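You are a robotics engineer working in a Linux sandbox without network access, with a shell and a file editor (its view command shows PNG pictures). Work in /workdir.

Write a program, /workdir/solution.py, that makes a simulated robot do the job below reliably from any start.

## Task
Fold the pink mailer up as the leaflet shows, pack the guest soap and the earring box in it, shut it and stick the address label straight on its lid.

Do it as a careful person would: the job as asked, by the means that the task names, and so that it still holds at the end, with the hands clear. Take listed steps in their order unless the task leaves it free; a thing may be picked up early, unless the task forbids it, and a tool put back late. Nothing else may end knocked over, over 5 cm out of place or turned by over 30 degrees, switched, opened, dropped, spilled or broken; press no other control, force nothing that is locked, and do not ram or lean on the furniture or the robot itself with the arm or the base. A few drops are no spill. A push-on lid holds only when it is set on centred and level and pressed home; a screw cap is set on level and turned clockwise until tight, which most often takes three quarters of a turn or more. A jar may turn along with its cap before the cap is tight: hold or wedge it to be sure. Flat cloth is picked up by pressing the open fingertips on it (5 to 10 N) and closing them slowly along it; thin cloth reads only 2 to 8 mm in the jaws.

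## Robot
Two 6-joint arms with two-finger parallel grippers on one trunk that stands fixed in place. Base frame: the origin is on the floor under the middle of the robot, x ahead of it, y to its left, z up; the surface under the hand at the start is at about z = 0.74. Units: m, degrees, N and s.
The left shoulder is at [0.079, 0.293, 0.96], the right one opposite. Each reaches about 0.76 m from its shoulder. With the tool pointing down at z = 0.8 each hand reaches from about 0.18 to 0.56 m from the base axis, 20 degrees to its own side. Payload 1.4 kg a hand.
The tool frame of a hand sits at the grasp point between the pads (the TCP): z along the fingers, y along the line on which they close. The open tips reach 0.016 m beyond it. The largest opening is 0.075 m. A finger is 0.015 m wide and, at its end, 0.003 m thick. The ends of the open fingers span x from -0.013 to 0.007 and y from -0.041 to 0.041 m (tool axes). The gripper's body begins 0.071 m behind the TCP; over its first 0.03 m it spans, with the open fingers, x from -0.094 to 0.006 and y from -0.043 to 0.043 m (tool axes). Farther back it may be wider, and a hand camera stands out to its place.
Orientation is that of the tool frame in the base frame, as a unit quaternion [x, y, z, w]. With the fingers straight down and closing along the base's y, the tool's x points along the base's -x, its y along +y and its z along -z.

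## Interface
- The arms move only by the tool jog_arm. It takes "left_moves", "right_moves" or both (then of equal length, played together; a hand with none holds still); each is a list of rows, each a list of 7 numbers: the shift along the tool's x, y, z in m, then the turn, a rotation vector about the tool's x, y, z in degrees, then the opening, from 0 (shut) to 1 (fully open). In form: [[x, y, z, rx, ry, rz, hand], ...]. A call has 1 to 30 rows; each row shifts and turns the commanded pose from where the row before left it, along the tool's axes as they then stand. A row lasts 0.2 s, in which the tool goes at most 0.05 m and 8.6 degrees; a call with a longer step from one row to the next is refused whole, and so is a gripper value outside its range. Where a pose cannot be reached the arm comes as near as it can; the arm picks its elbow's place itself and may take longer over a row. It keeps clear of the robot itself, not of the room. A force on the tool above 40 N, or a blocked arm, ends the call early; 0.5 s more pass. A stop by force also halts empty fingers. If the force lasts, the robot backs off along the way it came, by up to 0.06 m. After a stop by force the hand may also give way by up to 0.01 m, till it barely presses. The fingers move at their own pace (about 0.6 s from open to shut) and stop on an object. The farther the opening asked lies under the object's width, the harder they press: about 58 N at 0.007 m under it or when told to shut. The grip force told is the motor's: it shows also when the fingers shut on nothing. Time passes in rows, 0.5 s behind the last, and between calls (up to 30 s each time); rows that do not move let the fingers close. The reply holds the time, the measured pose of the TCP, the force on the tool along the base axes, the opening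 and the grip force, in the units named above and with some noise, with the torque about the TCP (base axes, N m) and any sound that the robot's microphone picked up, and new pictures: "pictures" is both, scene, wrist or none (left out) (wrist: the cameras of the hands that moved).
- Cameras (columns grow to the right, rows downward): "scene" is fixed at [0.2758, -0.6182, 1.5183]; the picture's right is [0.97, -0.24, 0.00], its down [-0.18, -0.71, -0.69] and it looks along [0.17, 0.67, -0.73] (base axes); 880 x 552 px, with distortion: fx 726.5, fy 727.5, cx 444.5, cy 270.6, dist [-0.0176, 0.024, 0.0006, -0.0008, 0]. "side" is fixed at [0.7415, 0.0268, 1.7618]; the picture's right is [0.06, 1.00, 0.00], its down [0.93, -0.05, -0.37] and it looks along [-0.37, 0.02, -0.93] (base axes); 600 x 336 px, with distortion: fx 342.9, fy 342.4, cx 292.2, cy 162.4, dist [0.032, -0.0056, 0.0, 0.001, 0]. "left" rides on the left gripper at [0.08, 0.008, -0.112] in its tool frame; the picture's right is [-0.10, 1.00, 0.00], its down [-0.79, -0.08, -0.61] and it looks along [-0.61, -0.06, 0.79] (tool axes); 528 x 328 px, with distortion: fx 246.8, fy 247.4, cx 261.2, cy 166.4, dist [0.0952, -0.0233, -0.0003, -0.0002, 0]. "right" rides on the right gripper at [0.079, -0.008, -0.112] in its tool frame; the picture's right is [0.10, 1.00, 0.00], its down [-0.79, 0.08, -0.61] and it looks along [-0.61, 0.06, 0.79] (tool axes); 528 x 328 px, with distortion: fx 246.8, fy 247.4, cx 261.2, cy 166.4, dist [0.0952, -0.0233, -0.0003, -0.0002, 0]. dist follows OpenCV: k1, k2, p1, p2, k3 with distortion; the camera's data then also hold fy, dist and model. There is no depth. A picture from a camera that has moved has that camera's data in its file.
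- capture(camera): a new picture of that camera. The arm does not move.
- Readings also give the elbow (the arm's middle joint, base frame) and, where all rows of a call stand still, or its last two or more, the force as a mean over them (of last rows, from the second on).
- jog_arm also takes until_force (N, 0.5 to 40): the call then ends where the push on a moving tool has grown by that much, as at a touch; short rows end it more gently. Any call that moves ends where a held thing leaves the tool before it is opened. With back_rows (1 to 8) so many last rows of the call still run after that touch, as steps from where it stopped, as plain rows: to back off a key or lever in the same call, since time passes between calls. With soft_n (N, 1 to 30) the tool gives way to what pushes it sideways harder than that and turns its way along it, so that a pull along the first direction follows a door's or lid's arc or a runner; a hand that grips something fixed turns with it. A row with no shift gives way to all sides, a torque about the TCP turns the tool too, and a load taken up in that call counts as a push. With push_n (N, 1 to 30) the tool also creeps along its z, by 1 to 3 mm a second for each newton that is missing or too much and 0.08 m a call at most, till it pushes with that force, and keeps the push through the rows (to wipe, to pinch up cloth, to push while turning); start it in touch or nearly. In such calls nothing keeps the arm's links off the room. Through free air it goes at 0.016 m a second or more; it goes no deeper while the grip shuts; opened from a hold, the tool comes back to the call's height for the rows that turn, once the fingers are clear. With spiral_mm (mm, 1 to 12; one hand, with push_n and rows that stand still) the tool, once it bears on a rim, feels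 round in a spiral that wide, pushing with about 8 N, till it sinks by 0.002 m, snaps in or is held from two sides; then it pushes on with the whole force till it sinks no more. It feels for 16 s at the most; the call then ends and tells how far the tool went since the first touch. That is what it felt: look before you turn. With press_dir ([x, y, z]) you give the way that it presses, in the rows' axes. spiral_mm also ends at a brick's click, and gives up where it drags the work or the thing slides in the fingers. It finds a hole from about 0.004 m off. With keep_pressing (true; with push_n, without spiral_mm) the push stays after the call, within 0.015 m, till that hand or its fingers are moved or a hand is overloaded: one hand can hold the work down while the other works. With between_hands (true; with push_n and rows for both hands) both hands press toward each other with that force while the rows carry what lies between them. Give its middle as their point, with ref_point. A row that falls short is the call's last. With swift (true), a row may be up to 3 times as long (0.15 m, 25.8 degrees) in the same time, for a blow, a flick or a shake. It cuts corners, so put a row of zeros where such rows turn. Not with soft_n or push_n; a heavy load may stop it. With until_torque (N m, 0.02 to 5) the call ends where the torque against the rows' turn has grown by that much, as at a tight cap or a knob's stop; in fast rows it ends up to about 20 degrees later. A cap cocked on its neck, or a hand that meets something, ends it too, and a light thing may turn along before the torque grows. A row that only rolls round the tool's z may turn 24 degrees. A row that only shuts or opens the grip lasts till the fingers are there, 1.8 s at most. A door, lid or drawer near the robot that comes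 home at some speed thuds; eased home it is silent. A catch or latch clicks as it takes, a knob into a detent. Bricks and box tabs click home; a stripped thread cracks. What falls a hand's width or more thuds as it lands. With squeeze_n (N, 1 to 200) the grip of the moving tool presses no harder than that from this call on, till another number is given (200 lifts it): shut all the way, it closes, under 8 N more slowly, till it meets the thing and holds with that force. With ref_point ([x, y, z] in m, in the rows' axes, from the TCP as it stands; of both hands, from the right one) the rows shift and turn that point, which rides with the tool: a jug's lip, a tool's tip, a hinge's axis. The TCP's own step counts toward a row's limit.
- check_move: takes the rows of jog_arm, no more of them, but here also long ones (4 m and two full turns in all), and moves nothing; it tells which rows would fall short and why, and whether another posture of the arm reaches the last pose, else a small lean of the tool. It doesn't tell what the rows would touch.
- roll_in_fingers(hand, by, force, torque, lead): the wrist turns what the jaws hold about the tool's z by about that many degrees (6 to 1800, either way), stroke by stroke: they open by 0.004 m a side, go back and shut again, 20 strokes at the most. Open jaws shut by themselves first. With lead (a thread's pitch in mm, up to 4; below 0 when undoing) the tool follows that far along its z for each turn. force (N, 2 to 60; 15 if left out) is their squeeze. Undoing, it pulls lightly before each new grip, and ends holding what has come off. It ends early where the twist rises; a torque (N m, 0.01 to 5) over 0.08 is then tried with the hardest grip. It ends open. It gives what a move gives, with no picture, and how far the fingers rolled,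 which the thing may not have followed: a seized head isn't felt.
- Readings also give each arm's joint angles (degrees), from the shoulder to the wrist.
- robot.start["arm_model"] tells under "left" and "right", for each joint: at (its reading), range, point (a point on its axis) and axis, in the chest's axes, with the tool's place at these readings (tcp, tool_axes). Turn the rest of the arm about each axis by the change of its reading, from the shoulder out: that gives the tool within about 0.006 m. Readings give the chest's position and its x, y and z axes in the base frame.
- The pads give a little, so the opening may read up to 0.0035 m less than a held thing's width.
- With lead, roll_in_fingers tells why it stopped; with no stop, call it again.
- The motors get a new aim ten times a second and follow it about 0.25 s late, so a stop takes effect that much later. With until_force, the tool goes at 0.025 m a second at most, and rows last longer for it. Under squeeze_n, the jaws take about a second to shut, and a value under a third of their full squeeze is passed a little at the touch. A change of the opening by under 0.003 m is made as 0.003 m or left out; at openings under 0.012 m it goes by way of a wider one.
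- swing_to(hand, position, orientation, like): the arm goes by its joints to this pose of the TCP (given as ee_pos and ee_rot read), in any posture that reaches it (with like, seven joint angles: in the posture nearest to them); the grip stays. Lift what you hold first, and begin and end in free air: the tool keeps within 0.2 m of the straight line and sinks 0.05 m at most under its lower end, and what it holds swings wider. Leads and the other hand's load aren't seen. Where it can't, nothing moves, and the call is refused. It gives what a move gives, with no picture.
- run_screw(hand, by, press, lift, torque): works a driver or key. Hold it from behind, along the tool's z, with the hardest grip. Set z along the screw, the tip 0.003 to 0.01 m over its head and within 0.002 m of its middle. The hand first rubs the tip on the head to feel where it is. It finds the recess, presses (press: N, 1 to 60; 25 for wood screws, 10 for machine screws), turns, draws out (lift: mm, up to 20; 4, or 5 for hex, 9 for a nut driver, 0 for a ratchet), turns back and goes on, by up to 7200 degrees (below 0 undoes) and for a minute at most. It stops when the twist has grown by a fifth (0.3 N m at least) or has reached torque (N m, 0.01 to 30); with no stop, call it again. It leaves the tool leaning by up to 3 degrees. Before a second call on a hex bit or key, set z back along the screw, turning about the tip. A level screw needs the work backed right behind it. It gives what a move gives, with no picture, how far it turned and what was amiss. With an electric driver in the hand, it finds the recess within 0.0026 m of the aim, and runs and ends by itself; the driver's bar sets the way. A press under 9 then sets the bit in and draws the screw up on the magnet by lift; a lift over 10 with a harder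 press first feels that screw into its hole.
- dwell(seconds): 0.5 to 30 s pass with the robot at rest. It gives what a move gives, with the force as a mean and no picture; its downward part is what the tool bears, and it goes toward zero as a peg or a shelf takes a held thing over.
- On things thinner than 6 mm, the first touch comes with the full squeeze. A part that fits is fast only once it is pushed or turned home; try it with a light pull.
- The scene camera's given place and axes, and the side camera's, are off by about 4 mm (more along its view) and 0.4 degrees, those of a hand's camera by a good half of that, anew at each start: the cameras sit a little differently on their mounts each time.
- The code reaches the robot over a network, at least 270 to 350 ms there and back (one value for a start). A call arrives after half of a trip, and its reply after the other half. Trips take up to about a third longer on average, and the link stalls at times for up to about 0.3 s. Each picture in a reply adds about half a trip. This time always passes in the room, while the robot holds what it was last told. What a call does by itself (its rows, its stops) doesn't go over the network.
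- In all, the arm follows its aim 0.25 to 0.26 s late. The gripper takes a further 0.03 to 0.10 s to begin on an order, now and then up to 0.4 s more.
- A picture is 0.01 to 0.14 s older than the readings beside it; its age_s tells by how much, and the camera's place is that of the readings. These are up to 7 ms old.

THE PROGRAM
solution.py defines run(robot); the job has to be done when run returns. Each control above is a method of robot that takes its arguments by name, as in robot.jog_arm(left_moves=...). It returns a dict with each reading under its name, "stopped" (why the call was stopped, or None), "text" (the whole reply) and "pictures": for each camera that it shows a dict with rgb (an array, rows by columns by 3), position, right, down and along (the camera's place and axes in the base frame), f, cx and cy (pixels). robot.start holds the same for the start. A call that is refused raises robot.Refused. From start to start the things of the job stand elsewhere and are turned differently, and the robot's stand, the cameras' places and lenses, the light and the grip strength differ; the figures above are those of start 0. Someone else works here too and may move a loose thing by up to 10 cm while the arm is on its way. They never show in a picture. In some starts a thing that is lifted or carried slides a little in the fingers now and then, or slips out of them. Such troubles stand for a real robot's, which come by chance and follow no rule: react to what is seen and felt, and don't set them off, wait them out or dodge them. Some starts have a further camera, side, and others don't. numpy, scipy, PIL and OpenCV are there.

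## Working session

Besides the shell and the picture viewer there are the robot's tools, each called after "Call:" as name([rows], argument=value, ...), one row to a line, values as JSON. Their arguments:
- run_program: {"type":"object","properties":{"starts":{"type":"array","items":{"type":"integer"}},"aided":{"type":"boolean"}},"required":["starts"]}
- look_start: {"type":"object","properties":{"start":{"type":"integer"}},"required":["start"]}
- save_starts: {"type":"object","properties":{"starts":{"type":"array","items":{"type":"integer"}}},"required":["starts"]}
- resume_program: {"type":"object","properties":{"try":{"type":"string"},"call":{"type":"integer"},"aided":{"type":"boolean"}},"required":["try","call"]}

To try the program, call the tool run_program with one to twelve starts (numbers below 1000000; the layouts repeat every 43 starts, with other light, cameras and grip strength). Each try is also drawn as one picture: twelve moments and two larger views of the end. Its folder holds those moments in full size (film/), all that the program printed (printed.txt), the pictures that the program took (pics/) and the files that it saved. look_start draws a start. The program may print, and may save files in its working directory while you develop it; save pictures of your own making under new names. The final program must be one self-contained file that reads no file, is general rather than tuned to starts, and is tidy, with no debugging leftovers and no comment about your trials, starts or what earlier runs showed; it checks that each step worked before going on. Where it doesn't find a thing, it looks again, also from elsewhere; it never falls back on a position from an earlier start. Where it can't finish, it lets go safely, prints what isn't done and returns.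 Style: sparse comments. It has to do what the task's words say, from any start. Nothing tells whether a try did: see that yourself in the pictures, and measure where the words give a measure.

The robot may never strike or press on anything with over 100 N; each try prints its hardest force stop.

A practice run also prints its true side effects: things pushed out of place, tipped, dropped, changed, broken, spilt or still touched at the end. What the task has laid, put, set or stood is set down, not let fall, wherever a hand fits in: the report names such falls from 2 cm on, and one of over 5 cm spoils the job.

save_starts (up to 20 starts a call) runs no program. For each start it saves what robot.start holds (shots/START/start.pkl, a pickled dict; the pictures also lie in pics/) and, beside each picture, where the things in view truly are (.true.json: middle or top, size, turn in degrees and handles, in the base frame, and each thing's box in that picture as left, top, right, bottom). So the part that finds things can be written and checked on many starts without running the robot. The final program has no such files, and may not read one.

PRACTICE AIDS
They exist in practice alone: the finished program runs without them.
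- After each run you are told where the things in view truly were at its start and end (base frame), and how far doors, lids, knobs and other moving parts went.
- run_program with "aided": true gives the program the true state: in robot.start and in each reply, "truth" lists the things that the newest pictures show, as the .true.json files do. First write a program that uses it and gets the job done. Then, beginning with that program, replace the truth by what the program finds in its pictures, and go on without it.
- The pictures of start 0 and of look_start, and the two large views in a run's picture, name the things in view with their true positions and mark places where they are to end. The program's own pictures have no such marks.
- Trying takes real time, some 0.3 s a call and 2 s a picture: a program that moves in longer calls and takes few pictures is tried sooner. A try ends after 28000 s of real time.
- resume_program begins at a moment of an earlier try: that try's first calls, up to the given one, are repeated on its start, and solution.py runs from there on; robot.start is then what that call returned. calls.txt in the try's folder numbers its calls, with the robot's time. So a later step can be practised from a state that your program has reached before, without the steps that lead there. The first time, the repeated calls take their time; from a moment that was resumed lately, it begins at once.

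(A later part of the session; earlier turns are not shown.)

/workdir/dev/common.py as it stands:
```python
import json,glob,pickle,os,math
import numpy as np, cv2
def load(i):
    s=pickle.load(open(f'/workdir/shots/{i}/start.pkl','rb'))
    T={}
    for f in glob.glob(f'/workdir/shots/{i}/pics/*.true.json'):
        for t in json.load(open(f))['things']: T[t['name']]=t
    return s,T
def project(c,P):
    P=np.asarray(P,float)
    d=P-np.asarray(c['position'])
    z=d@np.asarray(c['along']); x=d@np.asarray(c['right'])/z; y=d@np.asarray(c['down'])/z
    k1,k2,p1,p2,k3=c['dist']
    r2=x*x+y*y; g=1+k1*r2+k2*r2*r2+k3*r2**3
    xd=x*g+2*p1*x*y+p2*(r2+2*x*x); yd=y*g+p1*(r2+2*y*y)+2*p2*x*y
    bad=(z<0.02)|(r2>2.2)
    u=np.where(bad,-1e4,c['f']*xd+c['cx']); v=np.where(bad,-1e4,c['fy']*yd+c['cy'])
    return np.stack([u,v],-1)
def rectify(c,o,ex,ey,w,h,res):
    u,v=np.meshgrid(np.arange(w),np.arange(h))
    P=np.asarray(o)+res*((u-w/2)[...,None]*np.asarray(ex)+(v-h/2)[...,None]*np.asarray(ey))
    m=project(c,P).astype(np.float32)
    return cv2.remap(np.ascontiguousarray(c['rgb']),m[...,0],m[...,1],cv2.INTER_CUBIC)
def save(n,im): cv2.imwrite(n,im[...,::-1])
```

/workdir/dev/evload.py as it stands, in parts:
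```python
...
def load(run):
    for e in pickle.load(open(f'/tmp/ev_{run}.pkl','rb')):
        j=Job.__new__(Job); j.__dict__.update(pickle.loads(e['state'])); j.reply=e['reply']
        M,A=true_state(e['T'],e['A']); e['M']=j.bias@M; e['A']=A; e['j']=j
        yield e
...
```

View /workdir/out/a.png

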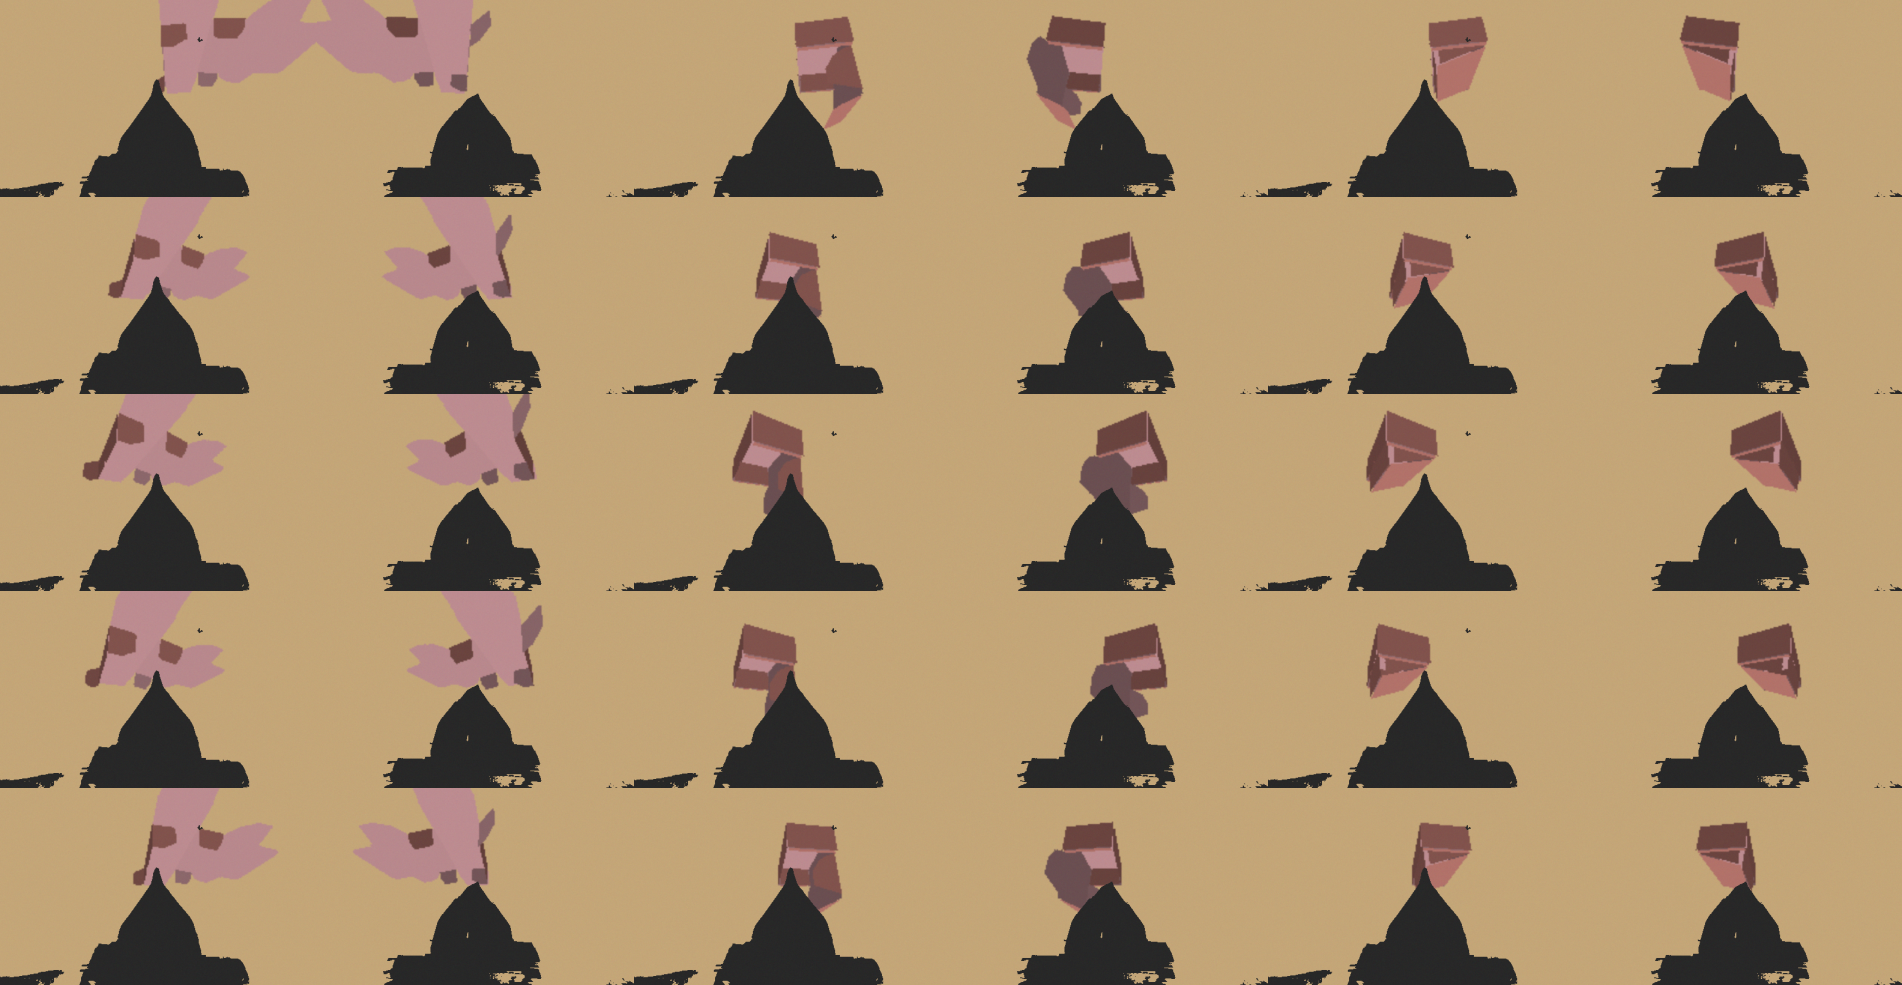

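```bash
cd /workdir; grep -l "take_label" runs/*/log.txt | tail -8; grep -h "survey\|label fit" runs/055_start101/log.txt | cut -c1-60; grep "label" runs/055_start105/log.txt | cut -c1-200 | head -40; python3 - <<'E'
import sys; sys.path.insert(0,'/workdir/dev')
from harness import *
D={}
for k in range(43):
    s,T=common.load(k)
    for n,t in T.items():
        if not n.startswith('pink mailer ') and 'centre' in t: D.setdefault(n,[]).append([*(1000*np.array(t['centre'])),t.get('yaw',0)])
for n,v in D.items(): v=np.array(v); print(n,len(v),v.min(0),v.max(0))
E
```

```text
runs/055_start96/log.txt
6 18s survey:850 l[-286.9  156.5  230.2] F[ 0 -1 -3] w75.0 r
7 21s survey:850 l[-236.8  196.6  229.3] F[3 3 2] w75.0 r[  
pink mailer 43 [ 277. -206.  741. -177.] [544. 215. 741. 166.]
guest soap 43 [ 253.   86.  749. -165.] [679. 495. 749. 175.]
earring box 43 [ 240.  115.  749. -166.] [634. 483. 749. 180.]
address label 43 [ 271. -491.  815. -125.] [ 610. -151.  815.  -56.]
label feeder 6 [ 456. -414.  777. -116.] [ 558. -190.  777.  -68.]
```

```bash
cd /workdir; grep -l "take_label" runs/*/log.txt | tr '\n' ' '; grep "label" runs/055_start96/log.txt | cut -c1-210 | head -34; cat dev/pics.py; python3 - <<'E'
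import pickle,cv2,numpy as np
rows=[]
for r in ('055_start101','055_start112','055_start89','055_start122'):
    L=pickle.load(open(f'/workdir/runs/{r}/log.pkl','rb')); S=[e for e in L if e['tag'].startswith('survey')]
    rows.append(np.hstack([cv2.resize(np.ascontiguousarray(e['pictures'][c]['rgb']),(449,279),interpolation=cv2.INTER_AREA) for c in('left','right') for e in S]))
cv2.imwrite('/workdir/out/a.png',np.vstack(rows)[...,::-1])
E
```

```text
runs/055_start96/log.txt 300 737s take_label:935 l[-334.8 -103.   170.7] F[0 3 0] w75.0 r[465.1  16.8 141.7] F[-3 -5 -1] w74.8 M(-7,-3,1) F=89 LBE=90 LFE=90 LI=99 LT=80 LW=90 LWg=93 L=83 RT=81 T=96
   label fit [ 0.3 -4.   0.3  0.   0.   0.5] 0.99
301 742s take_label:939 r[514.  -12.3  79.3] F[-3 -2  3] w24.0 M(-7,-3,1) B=90 F=89 LBE=90 LFE=90 LI=99 LT=80 LW=90 LWg=93 L=83 T=96
302 744s take_label:940 r[498.2  15.8  80.5] F[ 0 -2  1] w24.0 M(-7,-3,1) B=90 F=89 LBE=90 LFE=90 LI=99 LT=80 LW=90 LWg=93 L=83 T=96
303 745s take_label:941 r[498.9  15.6  78. ] F[-2 -3  3] w24.0 M(-7,-3,1) B=90 F=89 LBE=90 LFE=90 LI=99 LT=80 LW=90 LWg=93 L=83 T=96
304 748s take_label:943 r[499.2  15.3  75.5] F[ 1 -2  1] w0.0 M(-7,-3,1) label(460,22,78,27,t0) B=90 F=89 LBE=90 LFE=90 LI=99 LT=80 LW=90 LWg=93 L=83 T=96
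305 750s take_label:944 r[501.8  14.8  81.1] F[  2   5 -16] w0.0 M(-7,-3,1) label(459,22,80,27,t1) feeder(437,66,38,27,t1) B=90 F=89 LBE=90 LFE=90 LI=99 LT=80 LW=90 LWg=93 L=83 T=96
306 751s take_label:945 r[499.6  14.9 125.6] F[ 0  1 -2] w0.0 M(-7,-3,1) label(459,21,120,28,t25) feeder(448,58,37,28,t0) B=90 F=89 LBE=90 LFE=90 LI=99 LT=80 LW=90 LWg=93 L=83 T=96
307 756s lay_label:951 r[ 51.7 -20.8 120.6] F[ 1 -1  2] w0.0 M(-7,-3,1) label(20,-4,104,5,t30) B=90 F=89 LT=80 LWg=93 L=83 RBE=89 RI=98 RT=81 RW=90 RWg=103 T=96
308 759s lay_label:952 r[ 52.6 -21.8  87.3] F[ 0 -1  3] w0.0 M(-7,-3,1) label(21,-2,79,1,t18) B=90 F=89 LT=80 LWg=93 L=83 RBE=89 RI=98 RT=81 RW=90 RWg=103 T=96
309 761s lay_label:953 r[ 51.5 -19.   78.5] F[ 2 -2  5] w0.0 M(-8,1,1) soap(-35,-11,12,-90,t0) box(28,-13,12,177,t0) label(20,2,74,1,t8) B=90 F=89 LFE=90 LT=80 LWg=93 L=83 RBE=90 RI=98 RW=90 RWg=103 T=96
310 764s lay_label:956 l[ -4.6  27.4 107.7] F[-3 -8 -1] w0.0 M(-9,1,1) soap(-35,-10,12,-90,t0) B=90 F=89 LT=80 LWg=93 L=83 RBE=90 RI=98 RT=81 RW=90 RWg=103 T=96
311 767s lay_label:957 l[-5.  22.  71.6] F[-1  4 17] w0.0 M(-9,1,1) B=90 F=89 LI=99 LT=80 LWg=93 L=83 RBE=90 RI=98 RW=90 RWg=103 T=96
312 768s lay_label:958 r[ 50.6 -17.5  83.4] F[ 0  1 -2] w9.9 M(-9,1,1) B=90 F=89 LBE=90 LI=99 LT=80 LWg=93 L=83 RT=81 RW=90 RWg=103 T=96
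313 771s lay_label:959 r[ 50.8 -50.6  78.9] F[ 0  3 -4] w10.0 M(-9,1,1) label(20,1,72,1,t8) B=91 F=89 LBE=90 LI=99 LT=80 LW=90 LWg=93 L=81 RW=90 RWg=103 T=97
314 773s lay_label:960 l[-1.8 26.5 86.8] F[ 0  0 -2] w0.0 M(-9,1,1) B=91 F=89 LBE=90 LI=99 LT=80 LWg=93 L=81 RT=81 RW=90 RWg=103 T=97
315 776s lay_label:961 l[-333.2 -108.5  169.8] F[-1  4  1] w74.8 M(-9,1,1) B=91 F=89 LFE=90 LT=80 LWg=93 L=81 RBE=90 RT=81 RW=90 RWg=103 T=97
316 778s lay_label:962 r[ 50.2 -64.9 109.6] F[-2  1 -4] w10.0 M(-9,1,1) B=91 F=89 LT=80 LWg=93 L=81 RBE=90 RI=98 RT=81 RW=90 RWg=103 T=97
319 787s smooth_label:965 r[341.5 -96.4 171.1] F[0 4 1] w74.8 M(-7,-3,1) B=91 F=89 LBE=90 LFE=90 LI=99 LT=80 LW=90 LWg=93 L=81 T=97
320 794s smooth_label:972 l[ 54.3 -15.6  74.4] F[ 1  3 12] w0.0 M(-9,-26,-9) soap(-38,-32,12,-100,t0) box(24,-45,12,168,t0) label(17,-31,72,-9,t8) B=91 F=89 LI=99 LT=80 LWg=93 L=81 RBE=90 RT=81 RW=90 RWg=103 T=
321 800s smooth_label:972 l[ 26.6   6.1 112.5] F[ 0 -1 -3] w0.0 M(-42,-31,-8) soap(-71,-37,12,-99,t0) box(-6,-48,12,169,t0) label(-16,-34,72,-8,t8) B=90 F=89 LWg=93 L=82 RBE=90 RFE=90 RI=98 RT=81 RW=90 RWg=103 
## labelled [429.8  37.5] -100
"pics.py RUN n:cam n:cam ... [s=scale] [w=cols]"
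import sys,pickle,numpy as np,cv2
L={e['n']:e for e in pickle.load(open(f'/workdir/runs/{sys.argv[1]}/log.pkl','rb'))}; o=dict(a.split('=') for a in sys.argv[2:] if '=' in a); sc=float(o.get('s',1)); ims=[]
for a in sys.argv[2:]:
    if '=' in a: continue
    n,c=a.split(':'); c={'l':'left','r':'right','s':'scene','d':'side'}[c]; p=L[int(n)]['pictures'].get(c)
    im=np.zeros((328,528,3),np.uint8) if p is None else np.ascontiguousarray(p['rgb']); im=cv2.resize(im,(int(528*sc),int(328*sc)),interpolation=cv2.INTER_CUBIC if sc>1 else cv2.INTER_AREA); cv2.putText(im,a,(4,14),0,.5,(255,255,0),1); ims.append(im)
W=int(o.get('w',3)); ims+=[ims[0]*0]*(-len(ims)%W); cv2.imwrite('/workdir/out/a.png',np.vstack([np.hstack(ims[i:i+W]) for i in range(0,len(ims),W)])[...,::-1])
```

View /workdir/out/a.png

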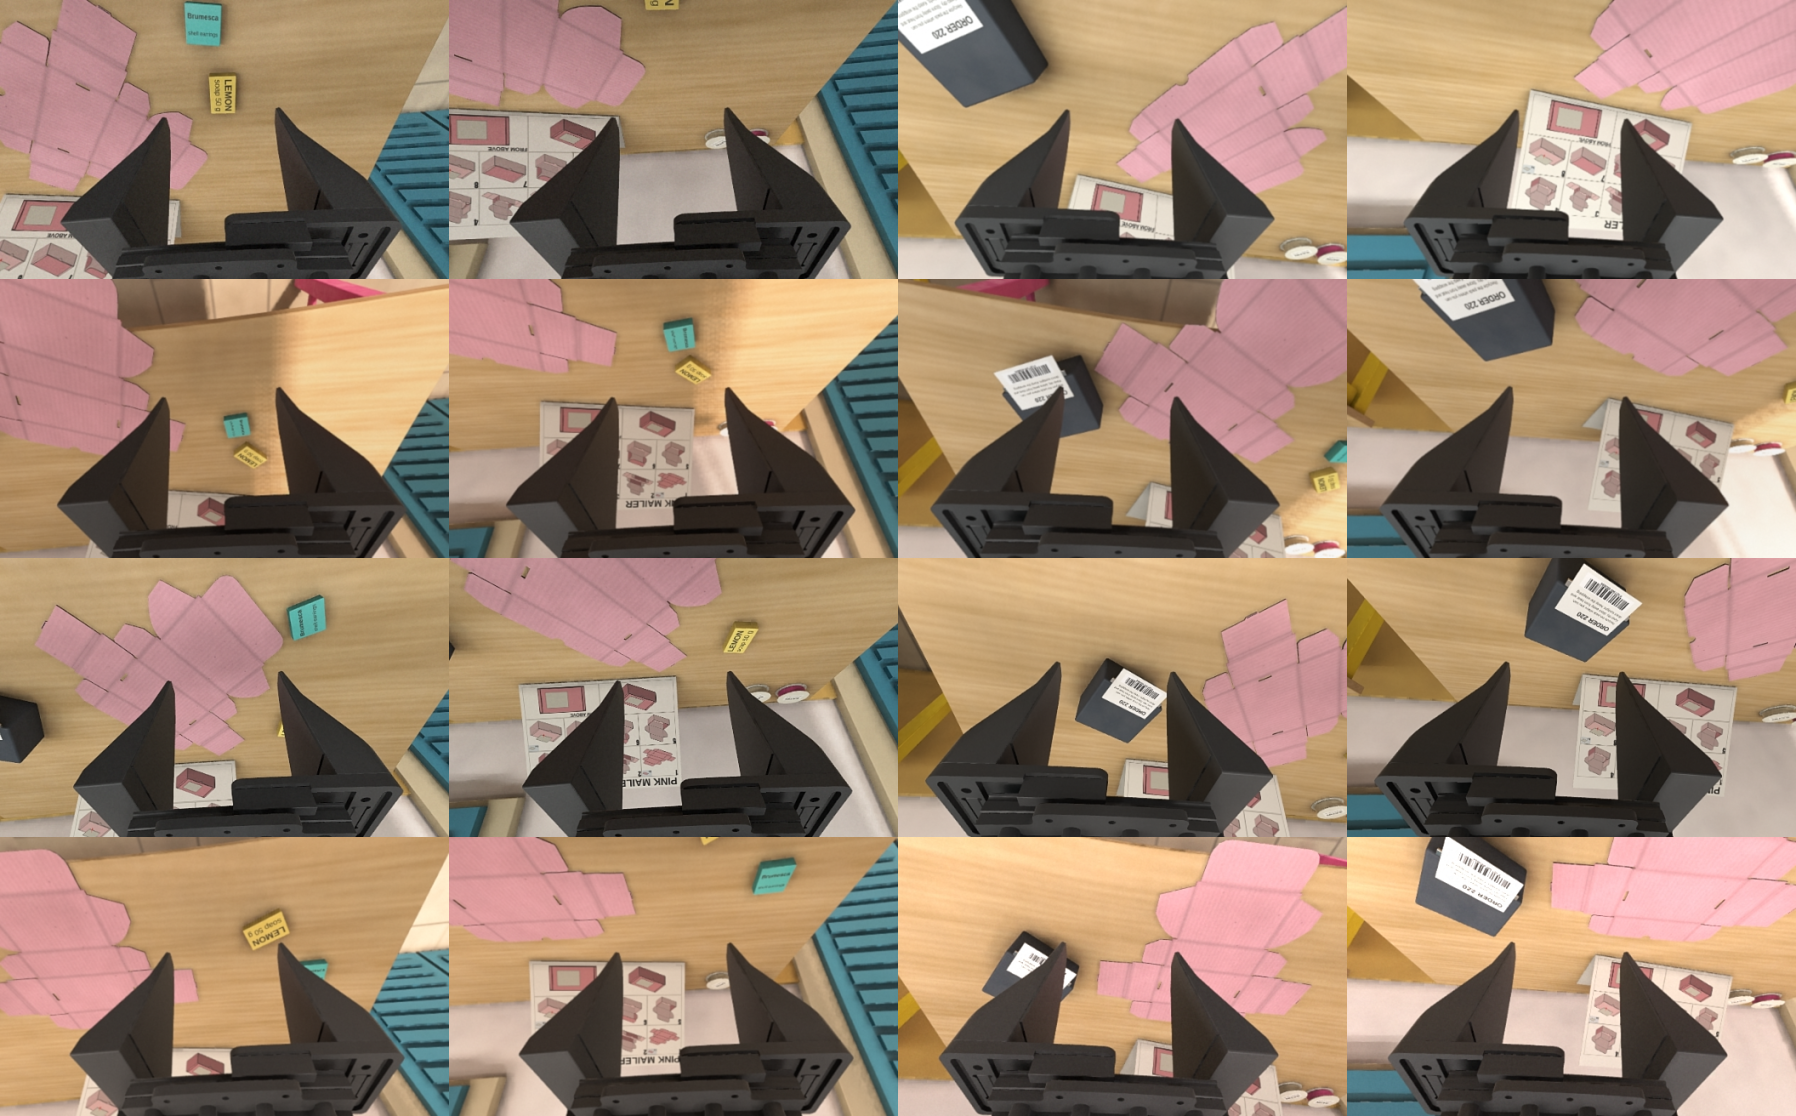

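```bash
cd /workdir; python3 dev/pics.py 055_start96 300:r 301:r 303:r 306:r 307:r 308:r 309:r 310:l 313:r 316:r 321:l 307:s s=0.85 w=4
```

```text
(no output)
```

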